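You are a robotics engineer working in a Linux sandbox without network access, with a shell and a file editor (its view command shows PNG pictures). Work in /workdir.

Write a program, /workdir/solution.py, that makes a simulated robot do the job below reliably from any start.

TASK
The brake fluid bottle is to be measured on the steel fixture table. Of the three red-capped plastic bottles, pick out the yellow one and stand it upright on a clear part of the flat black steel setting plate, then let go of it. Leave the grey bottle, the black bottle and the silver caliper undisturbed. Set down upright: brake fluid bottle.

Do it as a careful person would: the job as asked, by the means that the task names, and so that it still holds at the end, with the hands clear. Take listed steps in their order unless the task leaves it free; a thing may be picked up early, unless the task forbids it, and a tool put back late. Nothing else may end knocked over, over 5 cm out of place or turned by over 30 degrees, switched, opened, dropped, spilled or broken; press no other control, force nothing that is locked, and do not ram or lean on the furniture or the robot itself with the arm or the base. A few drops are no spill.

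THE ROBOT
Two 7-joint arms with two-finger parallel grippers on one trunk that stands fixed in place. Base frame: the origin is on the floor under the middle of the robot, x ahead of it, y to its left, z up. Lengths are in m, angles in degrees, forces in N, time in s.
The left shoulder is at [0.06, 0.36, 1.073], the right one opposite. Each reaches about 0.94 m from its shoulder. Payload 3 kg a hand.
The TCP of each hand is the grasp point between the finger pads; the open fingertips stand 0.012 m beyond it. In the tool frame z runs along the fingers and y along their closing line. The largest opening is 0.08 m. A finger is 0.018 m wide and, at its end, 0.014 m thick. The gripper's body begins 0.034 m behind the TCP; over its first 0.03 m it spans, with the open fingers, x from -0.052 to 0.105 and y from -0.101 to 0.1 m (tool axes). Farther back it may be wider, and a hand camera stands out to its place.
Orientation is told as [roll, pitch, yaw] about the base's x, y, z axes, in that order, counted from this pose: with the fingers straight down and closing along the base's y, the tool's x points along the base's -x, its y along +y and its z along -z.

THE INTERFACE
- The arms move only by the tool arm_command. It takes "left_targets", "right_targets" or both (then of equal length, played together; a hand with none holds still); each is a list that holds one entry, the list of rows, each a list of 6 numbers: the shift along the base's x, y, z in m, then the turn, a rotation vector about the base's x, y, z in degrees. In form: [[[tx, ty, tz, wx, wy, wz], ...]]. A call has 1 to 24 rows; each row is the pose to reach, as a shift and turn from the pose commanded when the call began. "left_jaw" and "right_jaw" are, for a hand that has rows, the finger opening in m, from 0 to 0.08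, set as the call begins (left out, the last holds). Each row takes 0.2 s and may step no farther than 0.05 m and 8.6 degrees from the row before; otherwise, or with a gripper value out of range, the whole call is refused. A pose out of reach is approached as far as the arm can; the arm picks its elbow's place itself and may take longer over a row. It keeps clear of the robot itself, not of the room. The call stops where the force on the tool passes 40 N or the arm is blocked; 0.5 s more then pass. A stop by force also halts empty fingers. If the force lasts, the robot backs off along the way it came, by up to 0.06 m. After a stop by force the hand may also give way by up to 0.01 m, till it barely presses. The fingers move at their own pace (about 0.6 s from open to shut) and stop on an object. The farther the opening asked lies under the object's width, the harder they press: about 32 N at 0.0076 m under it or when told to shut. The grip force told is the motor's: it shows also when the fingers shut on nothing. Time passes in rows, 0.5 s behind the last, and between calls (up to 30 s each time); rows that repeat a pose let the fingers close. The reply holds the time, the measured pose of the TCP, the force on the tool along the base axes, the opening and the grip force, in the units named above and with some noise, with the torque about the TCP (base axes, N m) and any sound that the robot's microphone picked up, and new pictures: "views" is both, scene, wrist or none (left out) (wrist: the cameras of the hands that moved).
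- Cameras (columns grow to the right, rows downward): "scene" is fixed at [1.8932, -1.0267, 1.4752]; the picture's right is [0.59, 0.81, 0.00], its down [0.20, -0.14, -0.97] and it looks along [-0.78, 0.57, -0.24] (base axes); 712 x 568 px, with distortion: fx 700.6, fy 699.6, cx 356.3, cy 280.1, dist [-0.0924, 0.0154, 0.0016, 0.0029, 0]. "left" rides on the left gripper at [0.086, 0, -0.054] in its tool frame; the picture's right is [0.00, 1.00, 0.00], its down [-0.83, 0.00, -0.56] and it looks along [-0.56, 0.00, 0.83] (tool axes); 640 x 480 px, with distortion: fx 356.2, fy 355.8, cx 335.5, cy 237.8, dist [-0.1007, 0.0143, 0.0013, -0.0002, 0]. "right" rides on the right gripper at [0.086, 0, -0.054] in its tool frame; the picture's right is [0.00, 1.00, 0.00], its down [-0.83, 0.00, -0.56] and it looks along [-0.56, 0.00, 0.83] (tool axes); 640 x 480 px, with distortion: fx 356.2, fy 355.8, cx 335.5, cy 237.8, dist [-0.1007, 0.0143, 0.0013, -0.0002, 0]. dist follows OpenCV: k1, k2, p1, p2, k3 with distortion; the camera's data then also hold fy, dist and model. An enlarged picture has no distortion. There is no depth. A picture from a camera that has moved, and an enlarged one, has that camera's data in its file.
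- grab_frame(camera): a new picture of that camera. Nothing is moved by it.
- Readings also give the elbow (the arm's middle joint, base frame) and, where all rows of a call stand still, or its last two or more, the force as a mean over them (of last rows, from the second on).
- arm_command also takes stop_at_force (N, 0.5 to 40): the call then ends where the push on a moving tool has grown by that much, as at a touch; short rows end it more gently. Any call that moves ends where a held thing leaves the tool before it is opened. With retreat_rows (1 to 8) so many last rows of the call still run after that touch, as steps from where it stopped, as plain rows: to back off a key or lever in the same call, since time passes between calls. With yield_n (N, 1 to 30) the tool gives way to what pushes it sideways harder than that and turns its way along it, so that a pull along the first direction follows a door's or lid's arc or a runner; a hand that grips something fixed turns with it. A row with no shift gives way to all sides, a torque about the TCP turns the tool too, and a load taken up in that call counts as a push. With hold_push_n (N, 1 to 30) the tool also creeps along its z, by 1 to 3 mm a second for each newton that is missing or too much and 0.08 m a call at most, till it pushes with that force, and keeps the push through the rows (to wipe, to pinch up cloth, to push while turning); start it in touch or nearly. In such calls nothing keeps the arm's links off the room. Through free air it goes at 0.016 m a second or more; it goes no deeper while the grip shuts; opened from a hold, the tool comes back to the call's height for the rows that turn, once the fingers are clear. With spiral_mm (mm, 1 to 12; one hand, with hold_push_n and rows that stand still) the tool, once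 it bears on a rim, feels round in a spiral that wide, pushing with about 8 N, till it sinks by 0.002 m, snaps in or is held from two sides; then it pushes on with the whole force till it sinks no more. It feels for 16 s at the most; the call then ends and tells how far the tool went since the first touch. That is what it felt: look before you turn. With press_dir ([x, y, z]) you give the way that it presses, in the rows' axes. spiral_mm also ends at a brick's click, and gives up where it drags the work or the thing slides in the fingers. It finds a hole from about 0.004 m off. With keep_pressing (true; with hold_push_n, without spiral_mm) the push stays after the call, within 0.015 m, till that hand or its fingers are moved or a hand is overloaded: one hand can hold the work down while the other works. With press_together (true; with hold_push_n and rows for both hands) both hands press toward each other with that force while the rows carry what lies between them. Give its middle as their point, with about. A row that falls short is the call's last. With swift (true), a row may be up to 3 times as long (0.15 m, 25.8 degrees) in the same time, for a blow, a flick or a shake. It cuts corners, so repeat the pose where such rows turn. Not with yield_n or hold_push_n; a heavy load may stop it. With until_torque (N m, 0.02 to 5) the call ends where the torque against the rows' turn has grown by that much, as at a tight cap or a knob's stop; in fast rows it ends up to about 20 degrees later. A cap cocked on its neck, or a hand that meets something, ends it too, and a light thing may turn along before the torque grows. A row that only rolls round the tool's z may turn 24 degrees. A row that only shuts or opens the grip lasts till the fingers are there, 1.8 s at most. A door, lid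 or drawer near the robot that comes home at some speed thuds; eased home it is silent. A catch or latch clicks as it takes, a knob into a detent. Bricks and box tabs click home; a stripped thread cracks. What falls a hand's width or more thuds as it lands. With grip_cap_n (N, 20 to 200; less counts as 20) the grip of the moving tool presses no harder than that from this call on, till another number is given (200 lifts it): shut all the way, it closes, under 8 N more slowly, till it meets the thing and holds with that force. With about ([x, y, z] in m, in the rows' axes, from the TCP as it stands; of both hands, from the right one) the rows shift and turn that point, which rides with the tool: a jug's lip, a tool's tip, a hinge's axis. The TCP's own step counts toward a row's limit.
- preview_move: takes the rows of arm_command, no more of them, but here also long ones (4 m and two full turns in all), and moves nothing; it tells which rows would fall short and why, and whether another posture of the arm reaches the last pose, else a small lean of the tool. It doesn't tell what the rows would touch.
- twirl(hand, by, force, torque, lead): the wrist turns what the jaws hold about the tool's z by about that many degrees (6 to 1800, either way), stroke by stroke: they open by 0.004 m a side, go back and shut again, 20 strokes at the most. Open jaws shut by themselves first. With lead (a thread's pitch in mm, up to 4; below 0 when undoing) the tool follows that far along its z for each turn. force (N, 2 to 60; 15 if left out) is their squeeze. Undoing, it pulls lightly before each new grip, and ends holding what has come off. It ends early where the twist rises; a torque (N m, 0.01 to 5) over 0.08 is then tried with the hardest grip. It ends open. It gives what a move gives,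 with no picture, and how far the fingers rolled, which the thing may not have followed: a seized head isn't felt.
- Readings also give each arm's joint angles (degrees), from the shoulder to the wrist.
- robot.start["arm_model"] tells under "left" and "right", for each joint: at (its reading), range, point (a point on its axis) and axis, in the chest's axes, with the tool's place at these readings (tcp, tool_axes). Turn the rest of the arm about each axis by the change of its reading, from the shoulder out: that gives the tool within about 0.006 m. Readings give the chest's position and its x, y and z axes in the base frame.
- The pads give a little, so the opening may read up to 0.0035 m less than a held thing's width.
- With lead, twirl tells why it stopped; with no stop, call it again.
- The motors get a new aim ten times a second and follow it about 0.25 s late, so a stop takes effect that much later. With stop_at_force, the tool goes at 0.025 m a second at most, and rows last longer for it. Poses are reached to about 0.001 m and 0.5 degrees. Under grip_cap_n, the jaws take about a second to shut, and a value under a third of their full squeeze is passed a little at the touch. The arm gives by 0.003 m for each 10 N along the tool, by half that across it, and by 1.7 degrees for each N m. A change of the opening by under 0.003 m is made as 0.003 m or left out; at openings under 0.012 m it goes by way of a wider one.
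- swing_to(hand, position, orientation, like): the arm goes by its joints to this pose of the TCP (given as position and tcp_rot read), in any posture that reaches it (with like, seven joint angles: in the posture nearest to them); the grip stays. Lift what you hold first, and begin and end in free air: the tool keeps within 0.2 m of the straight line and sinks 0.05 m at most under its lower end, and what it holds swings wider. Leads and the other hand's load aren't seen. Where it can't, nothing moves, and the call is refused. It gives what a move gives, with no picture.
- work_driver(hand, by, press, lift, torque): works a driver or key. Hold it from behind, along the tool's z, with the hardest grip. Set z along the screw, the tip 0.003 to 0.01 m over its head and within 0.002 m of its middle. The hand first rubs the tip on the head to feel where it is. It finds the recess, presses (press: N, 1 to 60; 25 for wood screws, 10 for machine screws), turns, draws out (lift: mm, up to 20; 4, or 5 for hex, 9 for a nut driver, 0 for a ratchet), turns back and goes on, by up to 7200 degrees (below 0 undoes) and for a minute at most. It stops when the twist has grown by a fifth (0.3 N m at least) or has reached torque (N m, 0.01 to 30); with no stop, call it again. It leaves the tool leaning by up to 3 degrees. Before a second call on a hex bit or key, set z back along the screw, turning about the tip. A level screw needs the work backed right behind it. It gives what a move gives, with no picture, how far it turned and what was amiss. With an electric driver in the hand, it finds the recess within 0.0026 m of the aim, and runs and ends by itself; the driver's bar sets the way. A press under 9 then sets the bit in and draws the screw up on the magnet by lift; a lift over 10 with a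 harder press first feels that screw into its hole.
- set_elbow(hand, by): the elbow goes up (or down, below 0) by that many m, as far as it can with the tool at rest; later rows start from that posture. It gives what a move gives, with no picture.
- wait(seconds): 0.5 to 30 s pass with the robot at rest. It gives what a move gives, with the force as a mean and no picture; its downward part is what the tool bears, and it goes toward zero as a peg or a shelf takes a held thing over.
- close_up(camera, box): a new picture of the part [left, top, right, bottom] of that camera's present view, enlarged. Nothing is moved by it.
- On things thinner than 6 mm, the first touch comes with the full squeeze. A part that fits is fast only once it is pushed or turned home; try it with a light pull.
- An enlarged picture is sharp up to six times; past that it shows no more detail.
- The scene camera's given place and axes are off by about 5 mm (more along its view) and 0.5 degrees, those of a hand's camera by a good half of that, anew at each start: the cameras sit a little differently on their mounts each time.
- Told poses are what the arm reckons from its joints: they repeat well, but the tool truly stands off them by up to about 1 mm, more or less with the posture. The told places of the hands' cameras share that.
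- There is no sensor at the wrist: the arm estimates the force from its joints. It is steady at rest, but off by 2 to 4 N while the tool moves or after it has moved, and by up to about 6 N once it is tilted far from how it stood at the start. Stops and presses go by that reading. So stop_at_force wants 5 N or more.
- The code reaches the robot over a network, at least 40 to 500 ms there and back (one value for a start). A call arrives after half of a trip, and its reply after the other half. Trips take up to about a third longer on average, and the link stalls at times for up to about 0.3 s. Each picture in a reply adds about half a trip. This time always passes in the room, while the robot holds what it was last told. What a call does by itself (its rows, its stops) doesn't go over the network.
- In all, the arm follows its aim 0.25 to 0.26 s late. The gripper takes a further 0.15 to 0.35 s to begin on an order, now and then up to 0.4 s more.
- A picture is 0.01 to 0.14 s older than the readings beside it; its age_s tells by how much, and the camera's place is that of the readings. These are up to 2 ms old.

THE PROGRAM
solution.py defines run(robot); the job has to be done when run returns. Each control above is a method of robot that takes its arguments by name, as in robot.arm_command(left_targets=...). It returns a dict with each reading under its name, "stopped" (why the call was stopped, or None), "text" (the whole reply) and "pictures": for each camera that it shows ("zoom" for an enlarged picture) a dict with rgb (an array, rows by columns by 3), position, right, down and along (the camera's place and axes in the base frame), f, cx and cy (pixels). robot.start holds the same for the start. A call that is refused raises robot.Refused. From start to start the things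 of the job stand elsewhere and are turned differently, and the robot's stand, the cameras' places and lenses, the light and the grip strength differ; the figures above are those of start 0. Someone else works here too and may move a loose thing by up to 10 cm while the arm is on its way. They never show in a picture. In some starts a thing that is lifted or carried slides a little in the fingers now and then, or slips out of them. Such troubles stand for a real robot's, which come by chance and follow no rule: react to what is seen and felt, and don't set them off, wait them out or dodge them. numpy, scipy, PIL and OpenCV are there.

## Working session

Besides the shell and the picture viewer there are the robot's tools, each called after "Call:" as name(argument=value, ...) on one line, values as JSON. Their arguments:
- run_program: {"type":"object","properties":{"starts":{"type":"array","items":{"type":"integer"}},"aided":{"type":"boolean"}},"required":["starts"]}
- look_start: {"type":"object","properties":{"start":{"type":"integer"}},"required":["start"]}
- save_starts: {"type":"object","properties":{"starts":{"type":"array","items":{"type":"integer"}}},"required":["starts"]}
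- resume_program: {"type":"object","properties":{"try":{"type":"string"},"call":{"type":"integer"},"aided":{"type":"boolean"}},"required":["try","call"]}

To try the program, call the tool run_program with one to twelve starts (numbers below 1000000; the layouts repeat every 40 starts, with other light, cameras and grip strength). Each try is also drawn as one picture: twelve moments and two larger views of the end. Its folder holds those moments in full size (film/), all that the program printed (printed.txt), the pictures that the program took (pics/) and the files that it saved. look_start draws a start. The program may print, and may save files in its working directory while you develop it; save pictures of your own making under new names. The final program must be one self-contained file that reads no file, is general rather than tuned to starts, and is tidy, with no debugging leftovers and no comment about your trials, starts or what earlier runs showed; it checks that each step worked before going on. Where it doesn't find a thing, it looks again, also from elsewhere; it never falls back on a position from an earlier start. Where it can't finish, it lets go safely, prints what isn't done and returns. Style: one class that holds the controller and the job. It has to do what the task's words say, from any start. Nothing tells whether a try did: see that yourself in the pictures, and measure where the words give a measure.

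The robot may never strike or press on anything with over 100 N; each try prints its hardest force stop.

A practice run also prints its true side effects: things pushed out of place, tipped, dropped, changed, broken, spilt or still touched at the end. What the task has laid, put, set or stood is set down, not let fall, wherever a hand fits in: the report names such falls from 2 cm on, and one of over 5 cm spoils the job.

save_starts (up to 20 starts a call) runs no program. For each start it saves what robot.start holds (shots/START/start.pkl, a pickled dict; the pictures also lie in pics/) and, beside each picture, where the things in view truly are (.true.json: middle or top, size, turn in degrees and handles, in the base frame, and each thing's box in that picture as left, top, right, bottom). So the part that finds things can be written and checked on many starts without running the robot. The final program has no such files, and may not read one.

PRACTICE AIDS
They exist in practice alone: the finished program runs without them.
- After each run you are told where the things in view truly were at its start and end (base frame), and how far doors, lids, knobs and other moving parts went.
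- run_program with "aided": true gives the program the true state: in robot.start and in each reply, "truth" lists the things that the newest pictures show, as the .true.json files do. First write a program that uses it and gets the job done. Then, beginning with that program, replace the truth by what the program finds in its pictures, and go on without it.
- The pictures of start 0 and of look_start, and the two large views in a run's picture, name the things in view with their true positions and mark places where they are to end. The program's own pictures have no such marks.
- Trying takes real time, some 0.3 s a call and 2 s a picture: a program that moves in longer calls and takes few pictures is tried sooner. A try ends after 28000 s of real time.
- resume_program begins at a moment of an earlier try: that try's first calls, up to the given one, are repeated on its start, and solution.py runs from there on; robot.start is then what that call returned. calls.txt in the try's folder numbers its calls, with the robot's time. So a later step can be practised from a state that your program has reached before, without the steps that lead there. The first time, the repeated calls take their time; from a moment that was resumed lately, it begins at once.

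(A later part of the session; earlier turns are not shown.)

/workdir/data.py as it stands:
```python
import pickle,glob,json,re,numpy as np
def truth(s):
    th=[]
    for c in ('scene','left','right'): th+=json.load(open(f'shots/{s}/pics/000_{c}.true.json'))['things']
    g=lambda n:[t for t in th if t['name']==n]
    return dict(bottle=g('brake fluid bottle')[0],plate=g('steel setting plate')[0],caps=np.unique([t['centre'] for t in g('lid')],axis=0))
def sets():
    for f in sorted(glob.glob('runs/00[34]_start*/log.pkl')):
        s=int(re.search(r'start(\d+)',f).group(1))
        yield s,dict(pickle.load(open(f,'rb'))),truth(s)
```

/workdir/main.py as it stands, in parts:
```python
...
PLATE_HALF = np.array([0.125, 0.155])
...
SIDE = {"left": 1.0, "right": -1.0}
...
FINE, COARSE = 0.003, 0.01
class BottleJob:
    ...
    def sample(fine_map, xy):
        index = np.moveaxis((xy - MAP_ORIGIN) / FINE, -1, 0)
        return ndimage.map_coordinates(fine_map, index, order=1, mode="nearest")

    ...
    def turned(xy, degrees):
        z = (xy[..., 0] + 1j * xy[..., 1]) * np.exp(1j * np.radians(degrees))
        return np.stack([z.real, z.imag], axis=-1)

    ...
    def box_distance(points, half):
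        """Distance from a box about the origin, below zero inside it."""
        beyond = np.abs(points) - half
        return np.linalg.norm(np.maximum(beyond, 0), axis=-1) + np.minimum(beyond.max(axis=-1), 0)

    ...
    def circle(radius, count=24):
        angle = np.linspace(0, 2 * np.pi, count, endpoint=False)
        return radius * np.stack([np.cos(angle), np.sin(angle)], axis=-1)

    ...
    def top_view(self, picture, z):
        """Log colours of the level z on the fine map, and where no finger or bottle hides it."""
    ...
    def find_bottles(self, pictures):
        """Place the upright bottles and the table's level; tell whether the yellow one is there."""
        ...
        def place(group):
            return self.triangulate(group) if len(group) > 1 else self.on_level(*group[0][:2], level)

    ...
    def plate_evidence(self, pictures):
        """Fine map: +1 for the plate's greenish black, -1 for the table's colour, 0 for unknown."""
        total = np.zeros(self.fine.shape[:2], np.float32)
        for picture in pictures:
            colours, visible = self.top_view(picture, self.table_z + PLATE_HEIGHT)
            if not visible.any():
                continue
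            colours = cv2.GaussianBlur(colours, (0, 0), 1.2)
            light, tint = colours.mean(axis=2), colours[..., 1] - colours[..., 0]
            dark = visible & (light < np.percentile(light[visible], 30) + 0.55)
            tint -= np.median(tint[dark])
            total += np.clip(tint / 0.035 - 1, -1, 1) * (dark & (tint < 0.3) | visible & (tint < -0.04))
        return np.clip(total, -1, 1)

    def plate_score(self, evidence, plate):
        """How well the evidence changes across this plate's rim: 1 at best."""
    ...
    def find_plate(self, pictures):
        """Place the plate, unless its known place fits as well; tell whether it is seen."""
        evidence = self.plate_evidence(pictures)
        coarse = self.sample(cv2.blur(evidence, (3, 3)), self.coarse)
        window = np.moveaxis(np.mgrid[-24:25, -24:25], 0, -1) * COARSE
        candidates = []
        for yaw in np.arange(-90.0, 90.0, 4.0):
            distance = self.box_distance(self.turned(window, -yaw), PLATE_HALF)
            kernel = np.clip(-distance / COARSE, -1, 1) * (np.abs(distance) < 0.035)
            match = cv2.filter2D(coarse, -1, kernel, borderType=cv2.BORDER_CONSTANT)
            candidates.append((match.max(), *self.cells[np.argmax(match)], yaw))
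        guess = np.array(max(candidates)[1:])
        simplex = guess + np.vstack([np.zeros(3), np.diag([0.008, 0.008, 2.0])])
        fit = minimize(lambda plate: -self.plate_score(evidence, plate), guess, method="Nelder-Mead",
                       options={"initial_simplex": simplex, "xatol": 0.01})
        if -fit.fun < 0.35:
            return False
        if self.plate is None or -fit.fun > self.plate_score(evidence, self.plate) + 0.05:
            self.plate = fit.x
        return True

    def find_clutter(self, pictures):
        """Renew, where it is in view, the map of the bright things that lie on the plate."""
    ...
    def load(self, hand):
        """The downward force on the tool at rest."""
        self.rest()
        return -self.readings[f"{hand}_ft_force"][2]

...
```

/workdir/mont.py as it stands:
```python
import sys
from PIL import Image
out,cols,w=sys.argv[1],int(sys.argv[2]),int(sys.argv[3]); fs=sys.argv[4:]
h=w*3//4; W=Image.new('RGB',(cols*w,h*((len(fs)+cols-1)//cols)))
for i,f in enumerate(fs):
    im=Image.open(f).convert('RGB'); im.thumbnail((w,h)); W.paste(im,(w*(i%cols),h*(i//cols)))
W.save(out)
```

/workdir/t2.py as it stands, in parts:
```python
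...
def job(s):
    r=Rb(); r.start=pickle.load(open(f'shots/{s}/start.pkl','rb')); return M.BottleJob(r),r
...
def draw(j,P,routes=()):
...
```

```bash
cd /workdir && for s in 80 82 55 83 49; do echo == $s; sed -e 's/plate \[.*clut//' -e 's/\[[-0-9, ]*\] F/F/' -e 's/(.* hand): //' runs/010_start$s/log.txt | grep -E -m1 -B1 -A15 'mv . [0-9.]+ 1 ' | grep -v 'wait' | cut -c1-118; done
```

```text
== 80
   mv l 67.8 13 [0.6987, -0.15, 1.1443] F [1.5, -0.9, -9.3] g 0.0394 36.7  
   mv l 69.0 1 [0.699, -0.1493, 1.1466] F [2.1, -0.3, 1.7] g 0.0439 1.3  
   mv l 71.0 1 [0.699, -0.1498, 1.1453] F [2.2, -0.5, 0.9] g 0.0388 37.3  
check_carry cap [0.699, -0.15, 1.132] 5.441 slide 0.016  5035 ([0.698, -0.149, 1.03], 10.0, 0, 0.918)
 plan left 32.0 [0.72, -0.11] {'stop_soon': np.True_}
   mv l 75.8 9 [0.6983, -0.1511, 1.1454] F [1.6, 0.1, 1.3] g 0.0388 36.9 stopped in row 3 the force on the tool change
check_carry cap [0.698, -0.151, 1.132] 5.309 slide 0.016  5167 ([0.697, -0.15, 1.03], 10.0, 1, 0.918)
 plan left 32.0 [0.72, -0.11] {'stop_soon': np.True_}
   mv l 80.7 9 [0.6972, -0.1523, 1.1448] F [2.0, -0.4, 1.4] g 0.0388 37.0 stopped in row 3 the force on the tool chang
check_carry cap [0.697, -0.152, 1.132] 5.153 slide 0.016  5218 ([0.695, -0.152, 1.03], 11.0, 1, 0.918)
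 plan left 32.0 [0.697, -0.152] {'stop_soon': np.True_}
   mv l 87.2 18 [0.6965, -0.1528, 1.1451] F [2.8, 0.8, 1.1] g 0.0388 37.1 stopped in row 5 the force on the tool chang
   mv l 88.5 3 [0.6962, -0.153, 1.1451] F [3.4, 1.6, 5.0] g 0.0388 37.1  
== 82
   mv r 146.1 14 [0.6403, -0.1089, 1.1445] F [0.9, 0.4, -8.8] g 0.0387 23.9  
   mv r 147.3 1 [0.64, -0.1091, 1.145] F [-0.2, 0.2, 1.7] g 0.0438 0.0  ['heard: thud']
   mv r 149.6 1 [0.64, -0.1092, 1.1447] F [-0.2, 0.1, 1.8] g 0.0 18.7  ['heard: thud, thud, thud']
check_carry RAISED the bottle has slipped from the fingers ([0.415, 0.062, 0.058], -73.0, 90, -0.002)
   mv r 153.5 5 [0.64, -0.1091, 1.1447] F [-0.3, 0.2, 1.7] g 0.0798 0.0  
   mv l 157.2 15 [0.4203, 0.2602, 1.5597] F [-0.1, -0.4, -0.6] g 0.0798 0.0  
   mv r 157.2 15 [0.4202, -0.2596, 1.5598] F [0.1, 0.5, 0.7] g 0.0798 0.1  
   mv l 159.5 6 [0.56, 0.2206, 1.5209] F [-2.0, 1.2, -0.6] g 0.0798 0.0  
   mv r 159.5 6 [0.5603, -0.2203, 1.5204] F [0.5, 0.1, -0.4] g 0.0798 0.1  
   mv l 162.7 10 [0.44, 0.4602, 1.5601] F [-2.7, 0.0, -0.5] g 0.0798 0.1  
   mv r 162.7 10 [0.4396, -0.4604, 1.56] F [1.0, 0.2, 0.9] g 0.0798 0.0  
   mv l 165.8 9 [0.3304, 0.2409, 1.5799] F [-2.8, 0.8, -1.9] g 0.0798 0.1  
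   mv r 165.8 9 [0.3298, -0.2398, 1.5798] F [1.0, -0.3, -0.3] g 0.0798 0.1  
survey RAISED no upright yellow bottle is to be seen ([0.415, 0.062, 0.058], -74.0, 90, -0.002)
   mv l 168.2 5 [0.4202, 0.2614, 1.5599] F [-3.5, -0.1, 0.3] g 0.0798 0.1  
   mv r 168.2 5 [0.42, -0.2601, 1.5602] F [1.3, 0.0, 1.4] g 0.0798 0.1  
== 55
   mv l 82.0 14 [0.68, -0.0303, 1.1443] F [-0.3, 1.9, -9.0] g 0.0393 22.1  
   mv l 83.4 1 [0.6806, -0.0297, 1.146] F [0.6, 1.1, 1.2] g 0.0444 0.1  
   mv l 84.7 1 [0.6803, -0.0298, 1.1453] F [0.5, 1.0, 1.2] g 0.0 15.1  ['heard: thud, thud, thud']
check_carry RAISED the bottle has slipped from the fingers ([0.782, 0.081, 0.029], 77.0, 90, -0.001)
   mv l 89.2 5 [0.6803, -0.0298, 1.1454] F [0.5, 1.0, 1.2] g 0.0796 0.1  
   mv l 93.3 17 [0.4199, 0.2601, 1.5596] F [-0.6, 0.3, -0.3] g 0.0796 0.1  
   mv r 93.3 17 [0.4203, -0.2606, 1.5598] F [0.7, -0.3, -1.0] g 0.0801 0.0  
   mv l 96.2 6 [0.56, 0.2201, 1.5201] F [-1.0, 1.4, 0.7] g 0.0796 0.1  
   mv r 96.2 6 [0.56, -0.2205, 1.52] F [1.6, 0.1, 0.5] g 0.0801 0.1  
   mv l 99.9 10 [0.4399, 0.4609, 1.5597] F [0.4, 1.6, 0.2] g 0.0796 0.0  
   mv r 99.9 10 [0.4399, -0.4604, 1.56] F [2.3, 0.1, -0.5] g 0.0801 0.1  
   mv l 103.4 9 [0.3299, 0.2404, 1.5796] F [-1.0, 1.3, 0.8] g 0.0796 0.2  
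   mv r 103.4 9 [0.3297, -0.2399, 1.5803] F [2.3, -0.3, -0.7] g 0.0801 0.0  
survey RAISED no upright yellow bottle is to be seen ([0.782, 0.081, 0.029], 77.0, 90, -0.001)
   mv l 106.4 5 [0.42, 0.2605, 1.5598] F [-0.5, 1.8, 0.7] g 0.0796 0.0  
   mv r 106.4 5 [0.4205, -0.2601, 1.5599] F [2.2, -0.9, 1.1] g 0.0801 0.1  
== 83
   mv l 53.2 12 [0.7241, -0.1098, 1.1441] F [0.9, 0.5, -10.4] g 0.039 36.8  
   mv l 54.5 1 [0.7242, -0.1098, 1.1455] F [2.0, 1.1, 1.0] g 0.0442 0.3  
   mv l 56.1 1 [0.7237, -0.11, 1.1446] F [1.5, -1.1, -0.4] g 0.0386 37.0  
check_carry cap [0.724, -0.11, 1.132] 135.441 slide 0.017  763 ([0.725, -0.109, 1.03], -47.0, 1, 0.918)
 plan left 32.0 [0.76, -0.04] {'stop_soon': np.True_}
   mv l 60.6 13 [0.724, -0.1096, 1.1447] F [0.4, -0.8, 0.1] g 0.0387 37.4 stopped in row 2 the force on the tool chang
check_carry cap [0.724, -0.11, 1.132] 135.46 slide 0.017  762 ([0.726, -0.108, 1.03], -48.0, 1, 0.918)
 plan left 32.0 [0.76, -0.04] {'stop_soon': np.True_}
   mv l 65.0 13 [0.7242, -0.1102, 1.1448] F [1.3, 0.8, 0.3] g 0.0387 37.1 stopped in row 2 the force on the tool chang
check_carry cap [0.724, -0.11, 1.131] 135.44 slide 0.018  762 ([0.726, -0.108, 1.03], -47.0, 2, 0.918)
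 plan left 32.0 [0.76, -0.04] {'stop_soon': np.True_}
   mv l 69.4 13 [0.724, -0.1103, 1.1448] F [0.9, 0.7, -1.5] g 0.0387 37.1 stopped in row 2 the force on the tool chang
check_carry cap [0.724, -0.11, 1.13] 135.436 slide 0.018  760 ([0.726, -0.108, 1.03], -48.0, 2, 0.918)
== 49
   mv r 77.0 12 [0.6204, -0.3885, 1.1455] F [-2.1, 1.2, -10.5] g 0.0385 40.4  
   mv r 78.5 1 [0.6204, -0.3875, 1.1457] F [-2.7, 0.3, -0.1] g 0.0436 0.0  
   mv r 80.2 1 [0.6203, -0.3877, 1.1453] F [-2.7, 0.2, 0.0] g 0.0 30.5  
check_carry RAISED the bottle has slipped from the fingers ([0.638, -0.396, 1.012], 86.0, 0, 0.9)
   mv r 85.2 5 [0.6203, -0.3876, 1.1454] F [-2.7, 0.1, 0.2] g 0.0796 0.2  
   mv l 89.2 15 [0.4198, 0.26, 1.5599] F [-0.3, -1.8, 0.5] g 0.0801 0.1  
   mv r 89.2 15 [0.42, -0.2604, 1.5604] F [-2.3, -0.6, -2.5] g 0.0796 0.1  
survey cap [0.635, -0.394, 1.116] 75.0 slide 0.0  1552 tab 0.901 0.507 20 ([0.638, -0.396, 1.012], 86.0, 0, 0.9)
 plan right 20.0 [0.77, -0.48] 
   mv r 96.7 14 [0.6354, -0.394, 1.1734] F [-2.7, 0.5, -0.6] g 0.0796 0.0  
   mv r 99.2 5 [0.638, -0.3959, 1.1472] F [-1.8, -0.7, -0.6] g 0.0796 0.0  
   mv r 102.7 10 [0.6381, -0.3953, 1.1117] F [-2.1, -0.1, 1.0] g 0.0796 0.1  
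   mv r 105.5 5 [0.6379, -0.3964, 1.1118] F [-2.9, -1.2, 0.7] g 0.0392 41.1  
   mv r 108.5 7 [0.6381, -0.3963, 1.1385] F [-1.9, -0.3, -9.5] g 0.0392 41.4  
pick cap [0.638, -0.396, 1.115] 87.0 slide 0.0  1552 ([0.638, -0.396, 1.011], 86.0, 0, 0.9)
```

```bash
cd /workdir && for s in 80 82 57 49 55 83 47; do echo == $s; grep -E '^(survey|check_carry) cap' runs/010_start$s/log.txt | sed -E 's/^(.).*cap (\[[^]]*\]).*plate (\[[^]]*\]).*clut ([0-9]+).*/\1 \2 \3 \4/' | head -8; done
```

```text
== 80
s [0.632, 0.341, 1.117] [0.587, -0.234, 85.402] 4994
c [0.631, 0.34, 1.13] [0.658, -0.318, -4.766] 4994
c [0.72, 0.25, 1.13] [0.658, -0.318, -4.766] 4994
c [0.78, 0.14, 1.129] [0.658, -0.318, -4.766] 4994
c [0.78, 0.01, 1.13] [0.658, -0.318, -4.766] 4654
c [0.757, -0.07, 1.129] [0.658, -0.318, -4.766] 4738
c [0.699, -0.15, 1.132] [0.658, -0.318, -4.766] 5035
c [0.698, -0.151, 1.132] [0.658, -0.318, -4.766] 5167
== 82
s [0.75, 0.372, 1.109] [0.737, -0.298, -3.97] 967
c [0.744, 0.369, 1.131] [0.766, -0.237, -4.076] 967
c [0.738, 0.37, 1.132] [0.766, -0.237, -4.076] 967
c [0.652, 0.351, 1.117] [0.766, -0.237, -4.076] 967
s [0.657, 0.355, 1.109] [0.766, -0.237, -4.12] 974
c [0.652, 0.352, 1.131] [0.766, -0.237, -4.12] 974
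c [0.628, 0.328, 1.131] [0.766, -0.237, -4.12] 974
c [0.582, 0.281, 1.115] [0.766, -0.237, -4.12] 974
== 57
s [0.813, 0.295, 1.115] [0.649, -0.246, -3.839] 958
c [0.809, 0.294, 1.131] [0.718, -0.244, -3.687] 958
c [0.82, 0.17, 1.132] [0.718, -0.244, -3.687] 958
c [0.809, 0.04, 1.131] [0.718, -0.244, -3.687] 920
c [0.76, -0.08, 1.133] [0.718, -0.244, -3.687] 825
c [0.76, -0.08, 1.134] [0.718, -0.244, -3.687] 822
c [0.76, -0.08, 1.133] [0.718, -0.244, -3.687] 823
c [0.759, -0.08, 1.134] [0.718, -0.244, -3.687] 804
== 49
s [0.74, 0.046, 1.116] [0.752, -0.488, -3.871] 1523
c [0.741, 0.045, 1.13] [0.752, -0.488, -3.871] 1523
c [0.63, 0.02, 1.13] [0.752, -0.488, -3.871] 1523
c [0.58, -0.09, 1.131] [0.752, -0.488, -3.871] 1523
c [0.58, -0.22, 1.13] [0.752, -0.488, -3.871] 1515
c [0.584, -0.31, 1.146] [0.752, -0.488, -3.871] 1042
s [0.635, -0.394, 1.116] [0.813, -0.538, -3.631] 1552
c [0.638, -0.396, 1.142] [0.813, -0.538, -3.631] 1530
== 55
s [0.682, 0.568, 1.112] [0.862, -0.08, -3.96] 1030
c [0.682, 0.568, 1.13] [0.813, -0.146, -3.624] 1030
c [0.591, 0.48, 1.129] [0.813, -0.146, -3.624] 1030
c [0.57, 0.35, 1.13] [0.813, -0.146, -3.624] 1030
c [0.57, 0.22, 1.13] [0.813, -0.146, -3.624] 836
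c [0.57, 0.12, 1.13] [0.813, -0.146, -3.624] 1080
c [0.592, 0.02, 1.13] [0.813, -0.146, -3.624] 981
== 83
s [0.804, 0.285, 1.117] [0.657, -0.272, -4.181] 1041
c [0.805, 0.285, 1.129] [0.657, -0.272, -4.181] 1041
c [0.8, 0.18, 1.13] [0.657, -0.272, -4.181] 1041
c [0.8, 0.07, 1.129] [0.657, -0.272, -4.181] 945
c [0.773, -0.03, 1.13] [0.657, -0.272, -4.181] 904
c [0.724, -0.11, 1.132] [0.657, -0.272, -4.181] 763
c [0.724, -0.11, 1.132] [0.657, -0.272, -4.181] 762
c [0.724, -0.11, 1.131] [0.657, -0.272, -4.181] 762
== 47
s [0.768, 0.108, 1.118] [0.717, -0.395, -3.869] 972
c [0.769, 0.109, 1.13] [0.717, -0.395, -3.869] 972
c [0.81, 0.0, 1.13] [0.717, -0.395, -3.869] 972
c [0.81, -0.12, 1.13] [0.717, -0.395, -3.869] 898
c [0.78, -0.23, 1.132] [0.717, -0.395, -3.869] 630
c [0.78, -0.23, 1.132] [0.717, -0.395, -3.869] 618
c [0.78, -0.23, 1.132] [0.717, -0.395, -3.869] 620
c [0.78, -0.23, 1.131] [0.717, -0.395, -3.869] 614
```

```bash
cd /workdir && cat t2.py
```

```text
import numpy as np,pickle,time,cv2,sys
from data import *
import main as M
class Rb: pass
def job(s):
    r=Rb(); r.start=pickle.load(open(f'shots/{s}/start.pkl','rb')); return M.BottleJob(r),r
def pics(j,r,o):
    j.readings.update(o); r.grab_frame=lambda camera:o
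    return [j.look(h) for h in M.SIDE if h in o['pictures']]
def draw(j,P,routes=()):
    col,vis=j.top_view(P,j.table_z+0.018); im=np.clip((np.exp(col)-12)*1.5*(0.4+0.6*vis[...,None]),0,255).astype(np.uint8).copy()
    im[j.clutter]=(255,0,255)
    px=lambda xy:((np.array(xy)-M.MAP_ORIGIN)/M.FINE)[...,::-1].round().astype(np.int32)
    cv2.polylines(im,[px(j.plate[:2]+j.turned(np.array([[1,1],[1,-1],[-1,-1],[-1,1]])*M.PLATE_HALF,j.plate[2]))],True,(0,255,0))
    cv2.polylines(im,[px(j.footprint(j.cap[:2],j.yaw))],True,(255,255,0))
    for o in j.others: cv2.polylines(im,[px(j.footprint(o[:2],None))],True,(255,0,0))
    n,d=j.table_edge; t=np.array([-n[1],n[0]]); cv2.polylines(im,[px([n*d+t,n*d-t])],False,(0,255,255))
    for h,rt in routes: cv2.polylines(im,[px(rt)],False,(255,255,255) if h=='left' else (80,160,255),2)
    return im[:,50:520]
if __name__=='__main__':
  np.set_printoptions(precision=1,suppress=True,linewidth=200); ims=[]
  for s,L,T in sets():
    j,r=job(s); P=pics(j,r,L['survey']); t=time.time()
    ok=j.find_bottles(P); 
    ys=[round(float(y),2) for p in P for c,y in j.caps_in(p)]; zs=np.array([c[2]-1.115 for p in P for c,y in j.caps_in(p)])*1e3
    if not ok: print(s,'FAIL',ys,zs); continue
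    ok2=j.find_plate(P); j.find_clutter(P); st=j.find_table_edge(P); t1=time.time()-t
    tc=np.r_[T['bottle']['centre'][:2],1.115]; dy=lambda y:(y-T['bottle']['yaw']+90)%180-90
    print(s,'z',zs,'y',ys,'tab %.1f'%((j.table_z-.9)*1e3),'cap',(j.cap-tc)*1e3,'yaw',dy(j.yaw),len(j.others),'plate',(j.plate[:2]-T['plate']['centre'][:2])*1e3,'%.1f sc %.2f'%(j.plate[2],j.plate_score(j.plate_evidence(P),j.plate)),'edge %d'%st)
    im=None; routes=[]; c0,y0=j.cap.copy(),j.yaw; t=time.time(); txt=''
    for k in range(3):
        h,tl,rt=j.plan([(h,t_) for h in M.SIDE for t_ in M.TILTS]); routes.append((h,rt)); txt+=f' {h}{tl:.0f}'
        j.yaw+=j.heading(h,rt[-1])-j.heading(h,rt[0]); j.cap=np.r_[rt[-1],j.cap[2]]
        if j.stands_on_plate(): break
    fp=j.footprint(j.cap[:2],j.yaw); txt+=' margins %.0f %.0f'%(-1e3*j.plate_distance(fp).max(),1e3*j.sample(j.clutter_distances(),fp).min())
    j.cap,j.yaw=c0,y0; ims.append(draw(j,P[1],routes)); txt+=' t %.1f %.1f'%(t1,time.time()-t)
    for tag in('pre','at','shut'):
        if tag in L:
            p=pics(j,r,L[tag])[0]; c=j.cap_near(p,tc,0.03); txt+=f' {tag} {None if c is None else (c-tc)*1e3}'
            if tag=='pre': j.cap=c; txt+=f' {dy(j.find_yaw([p]))}'
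    print('    ',txt)
  while len(ims)%4: ims.append(0*ims[0])
  cv2.imwrite('pics/a.png',np.vstack([np.hstack(ims[i:i+4]) for i in range(0,len(ims),4)])[...,::-1])
```

```bash
cd /workdir && cat > t9.py <<'E'
import pickle,glob,sys,re,json,numpy as np,cv2
import main as M
from t2 import job,draw
def tplate(s):
    for f in glob.glob(f'shots/{s%40}/pics/*.true.json'):
        d=json.load(open(f)); d=d if isinstance(d,list) else d.get('things',d)
        for t in d:
            if 'plate' in t['name']: return np.array(t['centre'][:2])
    for f in glob.glob(f'shots/{s%40}/pics/*.true.json'):
        d=json.load(open(f)); d=d if isinstance(d,list) else d.get('things',d)
        o=[t['centre'][:2] for t in d if t['name']=='motor oil bottle']
        if len(o)==2: return np.mean(o,0)+[0.067,-0.353]
def pairs(L):
    for i in range(len(L)-1):
        if L[i][0]=='left' and L[i+1][0]=='right' and L[i][2]['t']==L[i+1][2]['t']: yield L[i][2],[L[i][1],L[i+1][1]],L[i][3]
if __name__=='__main__':
  ims=[]
  for f in sorted(glob.glob('runs/00[568]_*/looks.pkl')+glob.glob('runs/010_*/looks.pkl')):
    s=int(re.findall(r'start(\d+)',f)[0]); L=pickle.load(open(f,'rb')); j,r=job(0)
    P=[L[0][1],L[1][1]]; j.find_bottles(P); ok=j.find_plate(P); j.find_clutter(P); tp=tplate(s)
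    sc=[j.plate_score(j.plate_evidence(p),np.r_[tp,-4]) for p in (P,P[:1],P[1:])]
    print(f[5:-10],((j.plate[:2]-tp)*1e3).round(),j.plate[2].round(),np.round(sc,2),j.clutter.sum())
    if f[5:-10] in('010_start80','010_start49'):
        ims.append(np.hstack([draw(j,P[1])]+[np.repeat(((j.plate_evidence([p])+1)*127).astype(np.uint8)[:,50:520,None],3,2) for p in P]))
        cv2.imwrite(f'/tmp/p{s}.png',P[1]['rgb'][...,::-1])
  cv2.imwrite('m.png',np.vstack(ims)[...,::-1])
E
python t9.py | paste - -; python mont.py m2.png 2 640 /tmp/p49.png /tmp/p80.png
```

```text
005_start40 [1. 4.] -5.0 [0.51 0.37 0.49] 1113	005_start41 [ 3. 10.] -4.0 [0.4  0.17 0.39] 884
005_start42 [1. 3.] -4.0 [0.62 0.43 0.6 ] 1076	005_start43 [-2. -2.] -6.0 [0.59 0.39 0.56] 1194
005_start44 [-1. -4.] -5.0 [0.55 0.4  0.48] 1130	005_start45 [4. 2.] -4.0 [0.52 0.28 0.51] 933
006_start45 [4. 0.] -4.0 [0.57 0.29 0.57] 981	006_start46 [6. 1.] -4.0 [0.58 0.37 0.57] 986
006_start47 [0. 3.] -4.0 [0.55 0.27 0.53] 967	006_start48 [1. 0.] -4.0 [0.62 0.37 0.59] 889
006_start49 [-5.  6.] -4.0 [0.5  0.16 0.46] 1544	006_start50 [2. 4.] -5.0 [0.5  0.32 0.49] 1104
006_start51 [-8.  5.] -4.0 [0.56 0.42 0.46] 1137	006_start52 [-0.  4.] -5.0 [0.52 0.36 0.53] 1138
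006_start53 [3. 0.] -4.0 [0.57 0.21 0.57] 894	006_start54 [4. 4.] -5.0 [0.58 0.35 0.53] 872
006_start55 [-7.  1.] -4.0 [0.71 0.51 0.63] 1005	006_start58 [-8.  2.] -4.0 [0.64 0.34 0.61] 931
008_start11 [-2.  0.] -4.0 [0.67 0.43 0.63] 991	008_start17 [4. 1.] -4.0 [0.6  0.42 0.59] 986
008_start19 [5. 1.] -4.0 [0.57 0.16 0.58] 1104	008_start46 [6. 1.] -4.0 [0.58 0.37 0.57] 995
008_start56 [-2.  4.] -5.0 [0.52 0.33 0.51] 988	008_start57 [ 6. -1.] -4.0 [0.48 0.36 0.52] 984
008_start59 [-2.  3.] -4.0 [0.57 0.16 0.56] 959	008_start6 [-4.  0.] -4.0 [0.57 0.33 0.56] 971
008_start80 [-24.  38.] 86.0 [0.49 0.33 0.47] 5074	008_start81 [-1.  9.] -4.0 [0.47 0.18 0.46] 1106
008_start82 [-1. -2.] -4.0 [0.7  0.48 0.63] 973	008_start83 [2. 1.] -5.0 [0.63 0.48 0.6 ] 1043
010_start47 [-0.  3.] -4.0 [0.55 0.28 0.53] 972	010_start49 [-5.  6.] -4.0 [0.5  0.17 0.46] 1523Traceback (most recent call last):
  File "/workdir/t9.py", line 24, in <module>
    ims.append(np.hstack([draw(j,P[1])]+[np.repeat(((j.plate_evidence([p])+1)*127).astype(np.uint8)[:,50:520,None],3,2) for p in P]))
                          ~~~~^^^^^^^^
  File "/workdir/t2.py", line 17, in draw
    n,d=j.table_edge; t=np.array([-n[1],n[0]]); cv2.polylines(im,[px([n*d+t,n*d-t])],False,(0,255,255))
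    ^^^
TypeError: cannot unpack non-iterable NoneType object
Traceback (most recent call last):
  File "/workdir/mont.py", line 6, in <module>
    im=Image.open(f).convert('RGB'); im.thumbnail((w,h)); W.paste(im,(w*(i%cols),h*(i//cols)))
       ~~~~~~~~~~^^^
FileNotFoundError: [Errno 2] No such file or directory: '/tmp/p49.png'
```

View /workdir/m.png

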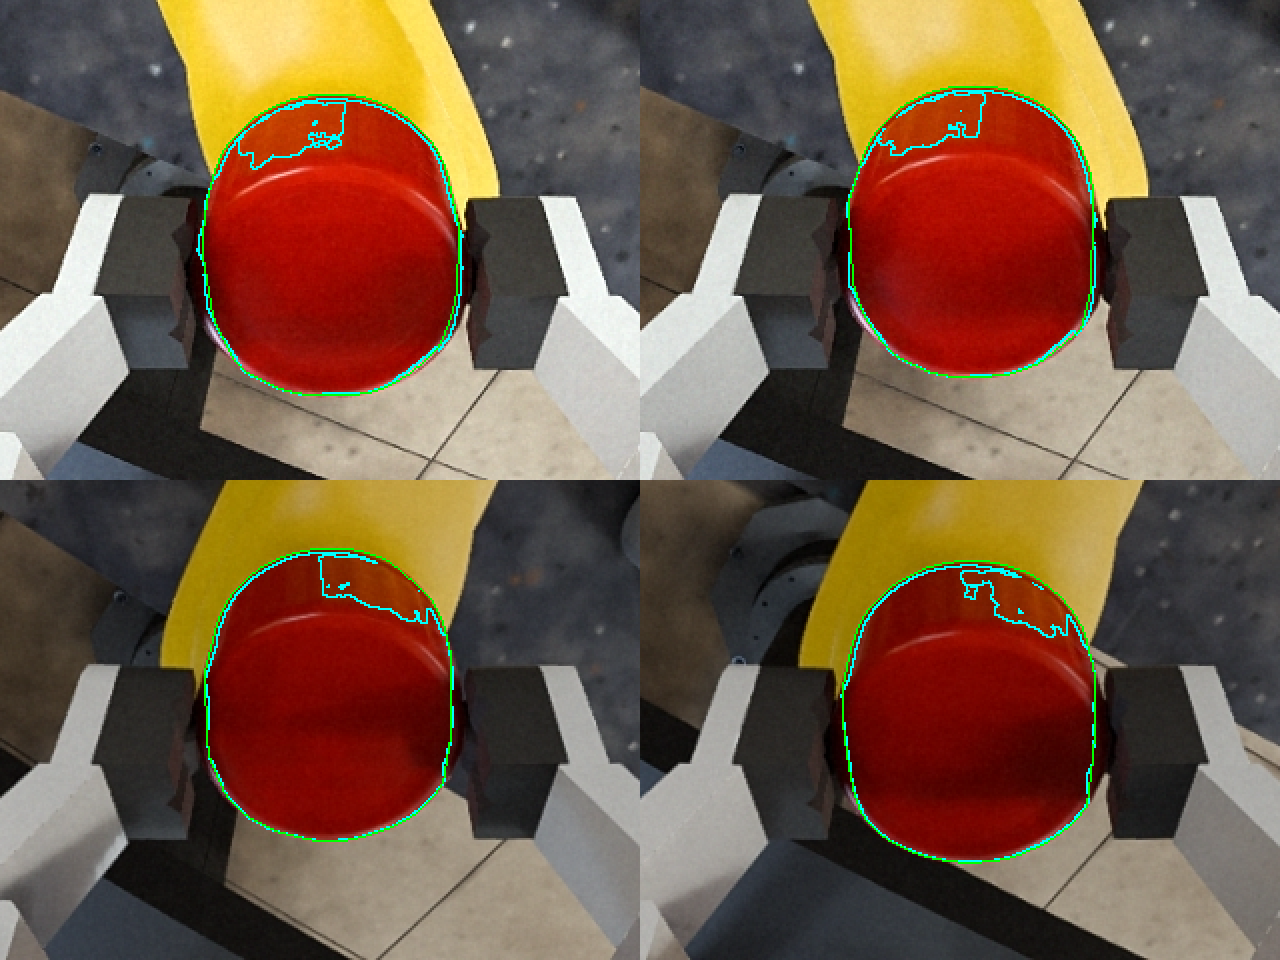

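View /workdir/m2.png

```text
The path /workdir/m2.png does not exist. Please provide a valid path.
```

```bash
cd /workdir && sed -i 's/        ims.append(np.hstack/        j.find_table_edge(P); ims.append(np.hstack/; s/glob.glob(.runs\/00\[568\]_\*\/looks.pkl.)+//' t9.py && python t9.py | paste - -; python - <<'E'
import cv2,numpy as np
a=cv2.imread('/workdir/m.png'); b=np.hstack([cv2.imread('/tmp/p49.png'),cv2.imread('/tmp/p80.png')]); b=np.pad(b,((0,0),(0,a.shape[1]-b.shape[1]),(0,0)))
cv2.imwrite('/workdir/m.png',np.vstack([a,b[:360]]))
E
```

```text
010_start47 [-0.  3.] -4.0 [0.55 0.28 0.53] 972	010_start49 [-5.  6.] -4.0 [0.5  0.17 0.46] 1523
010_start52 [-1.  3.] -5.0 [0.53 0.35 0.55] 1118	010_start55 [-5.  0.] -4.0 [0.71 0.51 0.63] 1030
010_start57 [ 6. -1.] -4.0 [0.5  0.37 0.53] 958	010_start80 [-24.  39.] 85.0 [0.49 0.34 0.47] 4994
010_start82 [-1. -2.] -4.0 [0.69 0.47 0.62] 967	010_start83 [2. 1.] -4.0 [0.63 0.48 0.61] 1041
```

View /workdir/m.png

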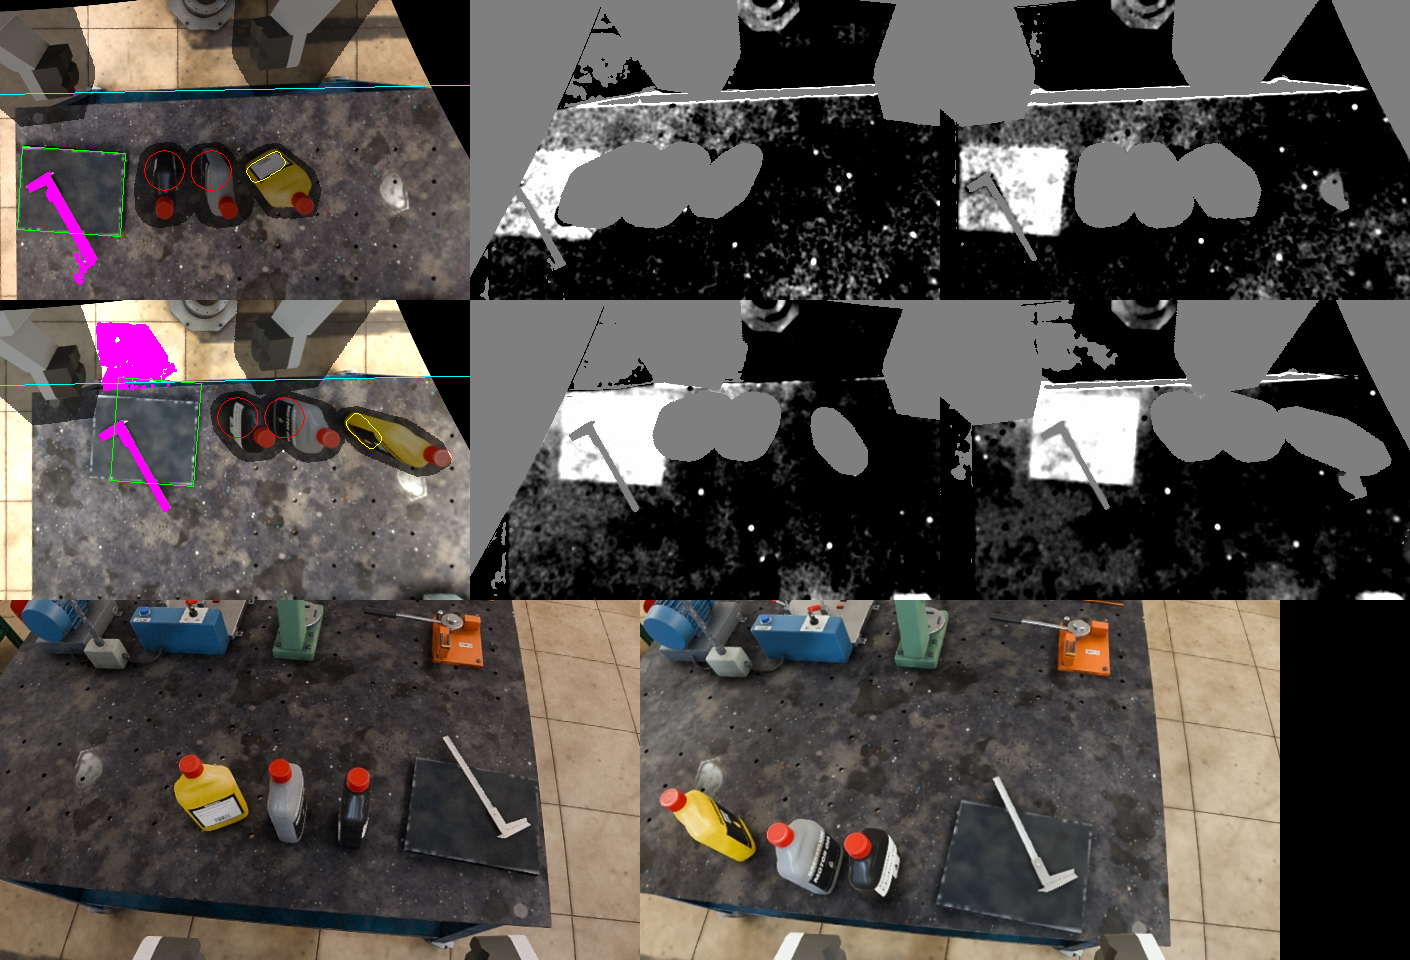

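```bash
cd /workdir && cat > t10.py <<'E'
import pickle,glob,re,numpy as np,cv2
import main as M
from t2 import job
from t9 import tplate,pairs
D=[];seen=set()
for f in sorted(glob.glob('runs/00[568]_*/looks.pkl'),reverse=True):
    s=int(re.findall(r'start(\d+)',f)[0])
    if s in seen: continue
    seen.add(s); L=pickle.load(open(f,'rb')); pr=list(pairs(L))
    D.append((s,tplate(s),pr))
pickle.dump(D,open('/tmp/D.pkl','wb'))
ims=[]
for s,tp,pr in D:
    if s not in (80,41,49,57,81,52,44,50): continue
    j,r=job(0); P=pr[0][1]; j.find_bottles(P)
    c,v=j.top_view(P[1],j.table_z+0.018); light=c.mean(2)
    cb=cv2.GaussianBlur(c,(0,0),1.2); tint=cb[...,1]-cb[...,0]; dark=v&(light<np.percentile(light[v],30)+0.55); tint-=np.median(tint[dark])
    ridge=light-cv2.GaussianBlur(light,(0,0),2.0)
    i,k=((tp-M.MAP_ORIGIN)/M.FINE).astype(int); sl=np.s_[i-80:i+80,k-80:k+80]
    ims.append(np.vstack([np.clip(x[sl]*v[sl],0,255) for x in (tint*1000+60,ridge*600+128,(light-np.median(light[dark]))*200+128)]))
cv2.imwrite('m.png',cv2.resize(np.hstack(ims),None,fx=1.25,fy=1.25))
E
python t10.py
```

```text
[ WARN:0@3.482] global loadsave.cpp:1063 imwrite_ Unsupported depth image for selected encoder is fallbacked to CV_8U.
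```

View /workdir/m.png

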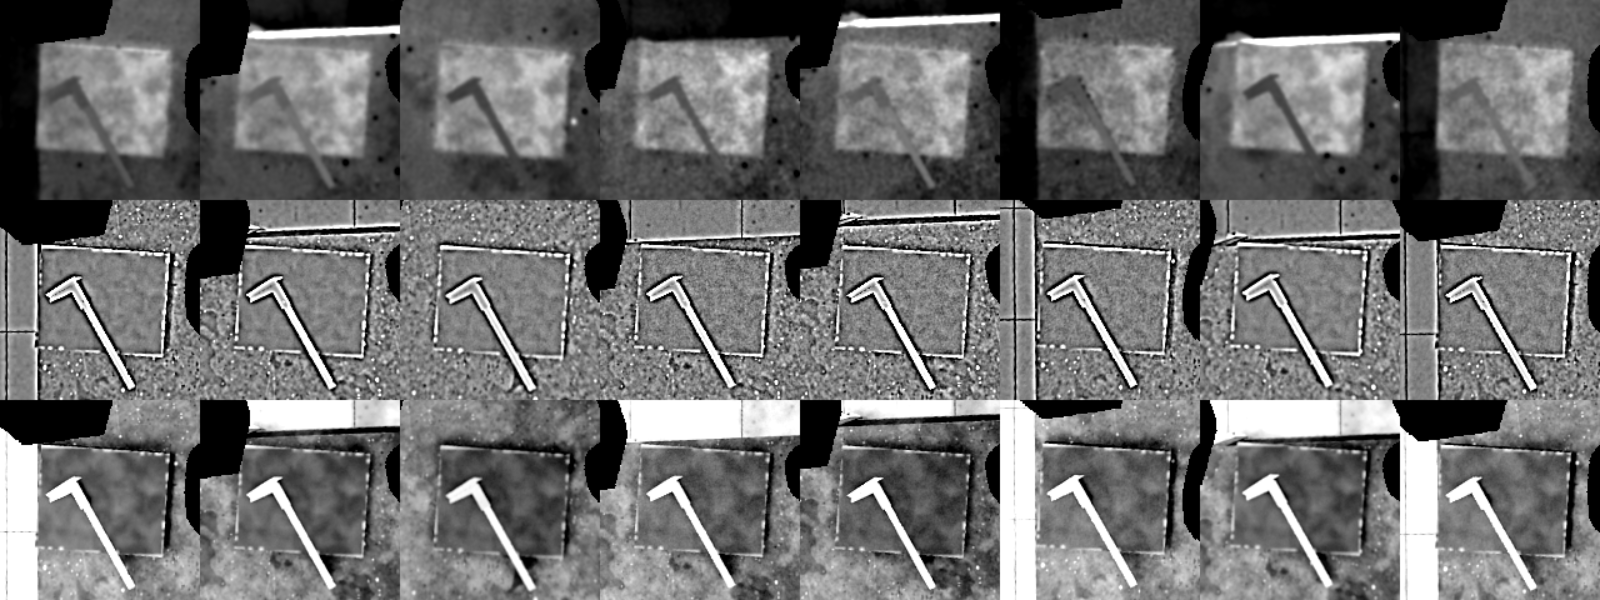

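```bash
cd /workdir && nproc && cat > t11.py <<'E'
import pickle,numpy as np,cv2,itertools
import main as M
from main import *
from t2 import job
D=pickle.load(open('/tmp/D.pkl','rb'))
j,r=job(0); V=[]
for s,tp,pr in D:
    P=pr[0][1]; j.find_bottles(P); V.append((s,tp,[j.top_view(p,j.table_z+0.018) for p in P]))
def ev(views,t,mean,floor):
    tot=np.zeros(j.fine.shape[:2],np.float32); n=tot.copy(); rg=tot.copy()
    for c,v in views:
        l0=c.mean(2); c=cv2.GaussianBlur(c,(0,0),1.2); light,tint=c.mean(2),c[...,1]-c[...,0]
        dark=v&(light<np.percentile(light[v],30)+0.55); tint-=np.median(tint[dark])
        k=dark&(tint<0.3)|v&(tint<-0.04)&floor
        tot+=np.clip(tint/t-1,-1,1)*k; n+=k
        rg+=np.clip((cv2.GaussianBlur(l0,(0,0),0.8)-cv2.GaussianBlur(l0,(0,0),3))/0.1,-1,1)*v
    return (tot/np.maximum(n,1) if mean else np.clip(tot,-1,1)),np.clip(rg,-1,1)
unit=j.circle(1.,160); sq=unit/np.abs(unit).max(1,keepdims=True)
window=np.moveaxis(np.mgrid[-24:25,-24:25],0,-1)*COARSE
K={}
for yaw in np.arange(-90.,90,4):
    d=j.box_distance(j.turned(window,-yaw),PLATE_HALF); K[yaw]=np.clip(-d/COARSE,-1,1)*(np.abs(d)<0.035)
def work(a):
    t,mean,floor,w=a; R=[]
    for s,tp,views in V:
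        e,rg=ev(views,t,mean,floor)
        sc=lambda p:j.plate_score(e,p)+w*j.sample(rg,p[:2]+j.turned(sq*(PLATE_HALF-0.002),p[2])).mean()
        co=j.sample(cv2.blur(e,(3,3)),j.coarse); C=[]
        for yaw,k in K.items():
            m=cv2.filter2D(co,-1,k,borderType=cv2.BORDER_CONSTANT); C.append((m.max(),*j.cells[np.argmax(m)],yaw))
        out=[]
        for sel in (lambda c:abs(c[3]+4)<45,lambda c:abs(c[3]+4)>=45):
            c=max(filter(sel,C)); g=np.array(c[1:])
            f=minimize(lambda p:-sc(p),g,method='Nelder-Mead',options={'initial_simplex':g+np.vstack([np.zeros(3),np.diag([.008,.008,2])]),'xatol':.01})
            out.append((-f.fun,c[0],np.linalg.norm(f.x[:2]-tp)))
        R.append((out[0][0],out[1][0]/out[0][0],out[1][1]/out[0][1],out[0][2]*1e3))
    R=np.array(R); return f'{a} true min {R[:,0].min():.2f} mean {R[:,0].mean():.2f} false/true max {R[:,1].max():.2f} mean {R[:,1].mean():.2f} coarse {R[:,2].max():.2f} err {R[:,3].max():.0f}'
cv2.setNumThreads(1)
from multiprocessing import Pool
A=[(0.035,False,True,0)]+list(itertools.product((0.04,0.05,0.06),(True,),(True,False),(0,0.3)))
with Pool(4) as p:
    for l in p.imap(work,A): print(l)
E
time python t11.py
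```

```text
2
(0.035, False, True, 0) true min 0.51 mean 0.60 false/true max 0.95 mean 0.69 coarse 1.01 err 10
(0.04, True, True, 0) true min 0.48 mean 0.55 false/true max 0.89 mean 0.63 coarse 0.92 err 12
(0.04, True, True, 0.3) true min 0.57 mean 0.71 false/true max 0.66 mean 0.58 coarse 0.92 err 8
(0.04, True, False, 0) true min 0.45 mean 0.53 false/true max 0.76 mean 0.64 coarse 0.78 err 12
(0.04, True, False, 0.3) true min 0.41 mean 0.68 false/true max 0.97 mean 0.61 coarse 0.78 err 27
(0.05, True, True, 0) true min 0.44 mean 0.50 false/true max 0.84 mean 0.61 coarse 0.88 err 12
(0.05, True, True, 0.3) true min 0.38 mean 0.66 false/true max 0.80 mean 0.56 coarse 0.88 err 27
(0.05, True, False, 0) true min 0.40 mean 0.48 false/true max 0.72 mean 0.62 coarse 0.81 err 12
(0.05, True, False, 0.3) true min 0.37 mean 0.63 false/true max 1.00 mean 0.60 coarse 0.81 err 27
(0.06, True, True, 0) true min 0.38 mean 0.44 false/true max 0.86 mean 0.61 coarse 0.88 err 12
(0.06, True, True, 0.3) true min 0.35 mean 0.60 false/true max 0.79 mean 0.57 coarse 0.88 err 27
(0.06, True, False, 0) true min 0.33 mean 0.42 false/true max 0.74 mean 0.61 coarse 0.86 err 12
(0.06, True, False, 0.3) true min 0.33 mean 0.58 false/true max 1.00 mean 0.59 coarse 0.86 err 27
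real	0m26.888s
user	0m43.762s
sys	0m0.947s
```

```bash
cd /workdir && python - <<'E'
s=open('main.py').read()
def rep(a,b):
    global s
    assert s.count(a)==1,(s.count(a),a)
    s=s.replace(a,b)
rep("""        total = np.zeros(self.fine.shape[:2], np.float32)
""","""        total, views = np.zeros((2,) + self.fine.shape[:2], np.float32)
""")
rep("""            total += np.clip(tint / 0.035 - 1, -1, 1) * (dark & (tint < 0.3) | visible & (tint < -0.04))
        return np.clip(total, -1, 1)
""","""            steel = dark & (tint < 0.3)
            total += np.clip(tint / 0.045 - 1, -1, 1) * steel
            views += steel
        return total / np.maximum(views, 1)
""")
rep("""        if -fit.fun < 0.35:
            return False
        if self.plate is None or -fit.fun > self.plate_score(evidence, self.plate) + 0.05:
            self.plate = fit.x
        return True
""","""        needed = 0.35 if self.plate is None else max(0.2, self.plate_score(evidence, self.plate) + 0.12)
        if -fit.fun > needed:
            self.plate = fit.x
        return self.plate is not None
""")
rep("unless its known place fits as well; tell whether it is seen.","unless its known place fits about as well; tell whether it has a place.")
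open('main.py','w').write(s)
E
cat > t12.py <<'E'
import pickle,numpy as np,cv2
import main as M
from main import *
from t2 import job
D=pickle.load(open('/tmp/D.pkl','rb'))
last=[None]; om=M.minimize
def mm(*a,**k): last[0]=om(*a,**k); return last[0]
M.minimize=mm
for s,tp,pr in D:
    j,r=job(0); out=[]
    for R,P,tr in pr:
        h=[h for h in SIDE if R[h+'_finger_gap']<0.06]
        if not h: j.plate=None; j.find_bottles(P)
        else: j.cap=np.array(R[h[0]+'_position'])+[0,0,.003]; j.yaw=tr[1]
        k=0 if j.plate is None else j.plate_score(j.plate_evidence(P),j.plate)
        j.find_plate(P); f=last[0]; e=np.linalg.norm(f.x[:2]-tp)*1e3
        out.append((f'{-f.fun*100:.0f}+{(-f.fun-k)*100:.0f}' if h else f'S{-f.fun*100:.0f}')+(f'!{e:.0f}' if e>13 else ''))
    print(s,*out)
E
python t12.py
```

```text
83 S55 58+1 56+1 58+1 56+1 44+1 47+2 S49
82 S54 57+0 58+0 57+0 58+0 46+1 43+0 S46
81 S44 47+0 47+0 46+0 S44 18+3!1177 17+6!217 18+11!1178 18+13!1176 18+4!1171 33+3 S38
80 S48 50+0 51+0 51+0 48+0 50+0 39+0 37+0 S44
6 S53 54+1 54+1 53+1 S52 35+1 32+1 30+0 43+0 41+1 42+1 38+0 S49
59 S45 47+0 48+0 48+0 S47 17+1!671 18+6!1213 17+5!876 23+1!137 25+0 31+0 34+2 S39
57 S51 56+0 55+1 57+1 47+1 44+1 S45
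56 S50 52+1 53+1 S50 53+0 52+0 53+1 52+0 51+0 54+1 38+1 35+1 S48
46 S53 57+1 56+1 S53 57+1 56+1 56+1 S53 35+0 S53 35+0 32+2 30+3 S53 30+3 29+4 32+3 37+2 38+2 35+2 42+0 S48
19 S44 48+1 S45 47+1 47+1 48+1 S44 14+5!678 S46 13+4!679 S45 18+9!668 17+9!328 16+6!876 24+5!118 23+2 30+2 34+2 S40
17 S52 55+1 55+0 58+1 48+1 45+1 45+1 S45
11 S56 58+0 56+0 S55 59+0 58+0 60+0 S55 39+1 39+1 38+0 50+1 37+1 39+0 S48
58 S54 24+1 26+1 35+0 37+1 34+2 34+0 S51
55 S54 58+0 58+0 58+0 57+0 54+0 42+2 35+1 41+1 S45
54 S53 55+0 55+0 55+0 56+0 57+0 54+1 S55 41+1 32+1 36+1 S47
53 S53 22+1 16+2!427 17+8!359 17+8!1159 22+2 37+0 S47
52 S53 56+0 56+0 56+0 56+1 47+0 42+1 42+1 S44
51 S58 61+0!14 59+0 61+0!13 60+1 44+0 45+0 S50
50 S49 51+0 52+0 44+0 37+0 35+1 38+2 39+1 S46
49 S44 15+5!1216 15+8!1219 21+12!65 19+7!43 25+4 28+8 37+4 S37
48 S52 56+0 55+0 55+0 55+0 55+0 S52 32+0 34+0 36+2 35+1 26+1 34+0 S44
47 S51 25+1 23+1 20+13!1038 19+7!1036 32+2 S48
45 S54 24+4 26+2 35+1 37+2 33+0 S48
44 S52 53+0 53+0 54+1 53+1 54+0 46+1 39+0 S46
43 S50 58+0 56+0 56+0 57+0 43+1 39+0 S44
42 S54 60+2 60+3 57+2 59+2 46+2 44+0 S50
41 S44 46+0 45+0 47+0 S43 19+3!1161 19+7!1160 19+12!1161 18+14!1165 19+5!1173 29+3 S39
40 S51 54+1 54+1 55+1 52+1 54+0 39+0 36+1 S50
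```

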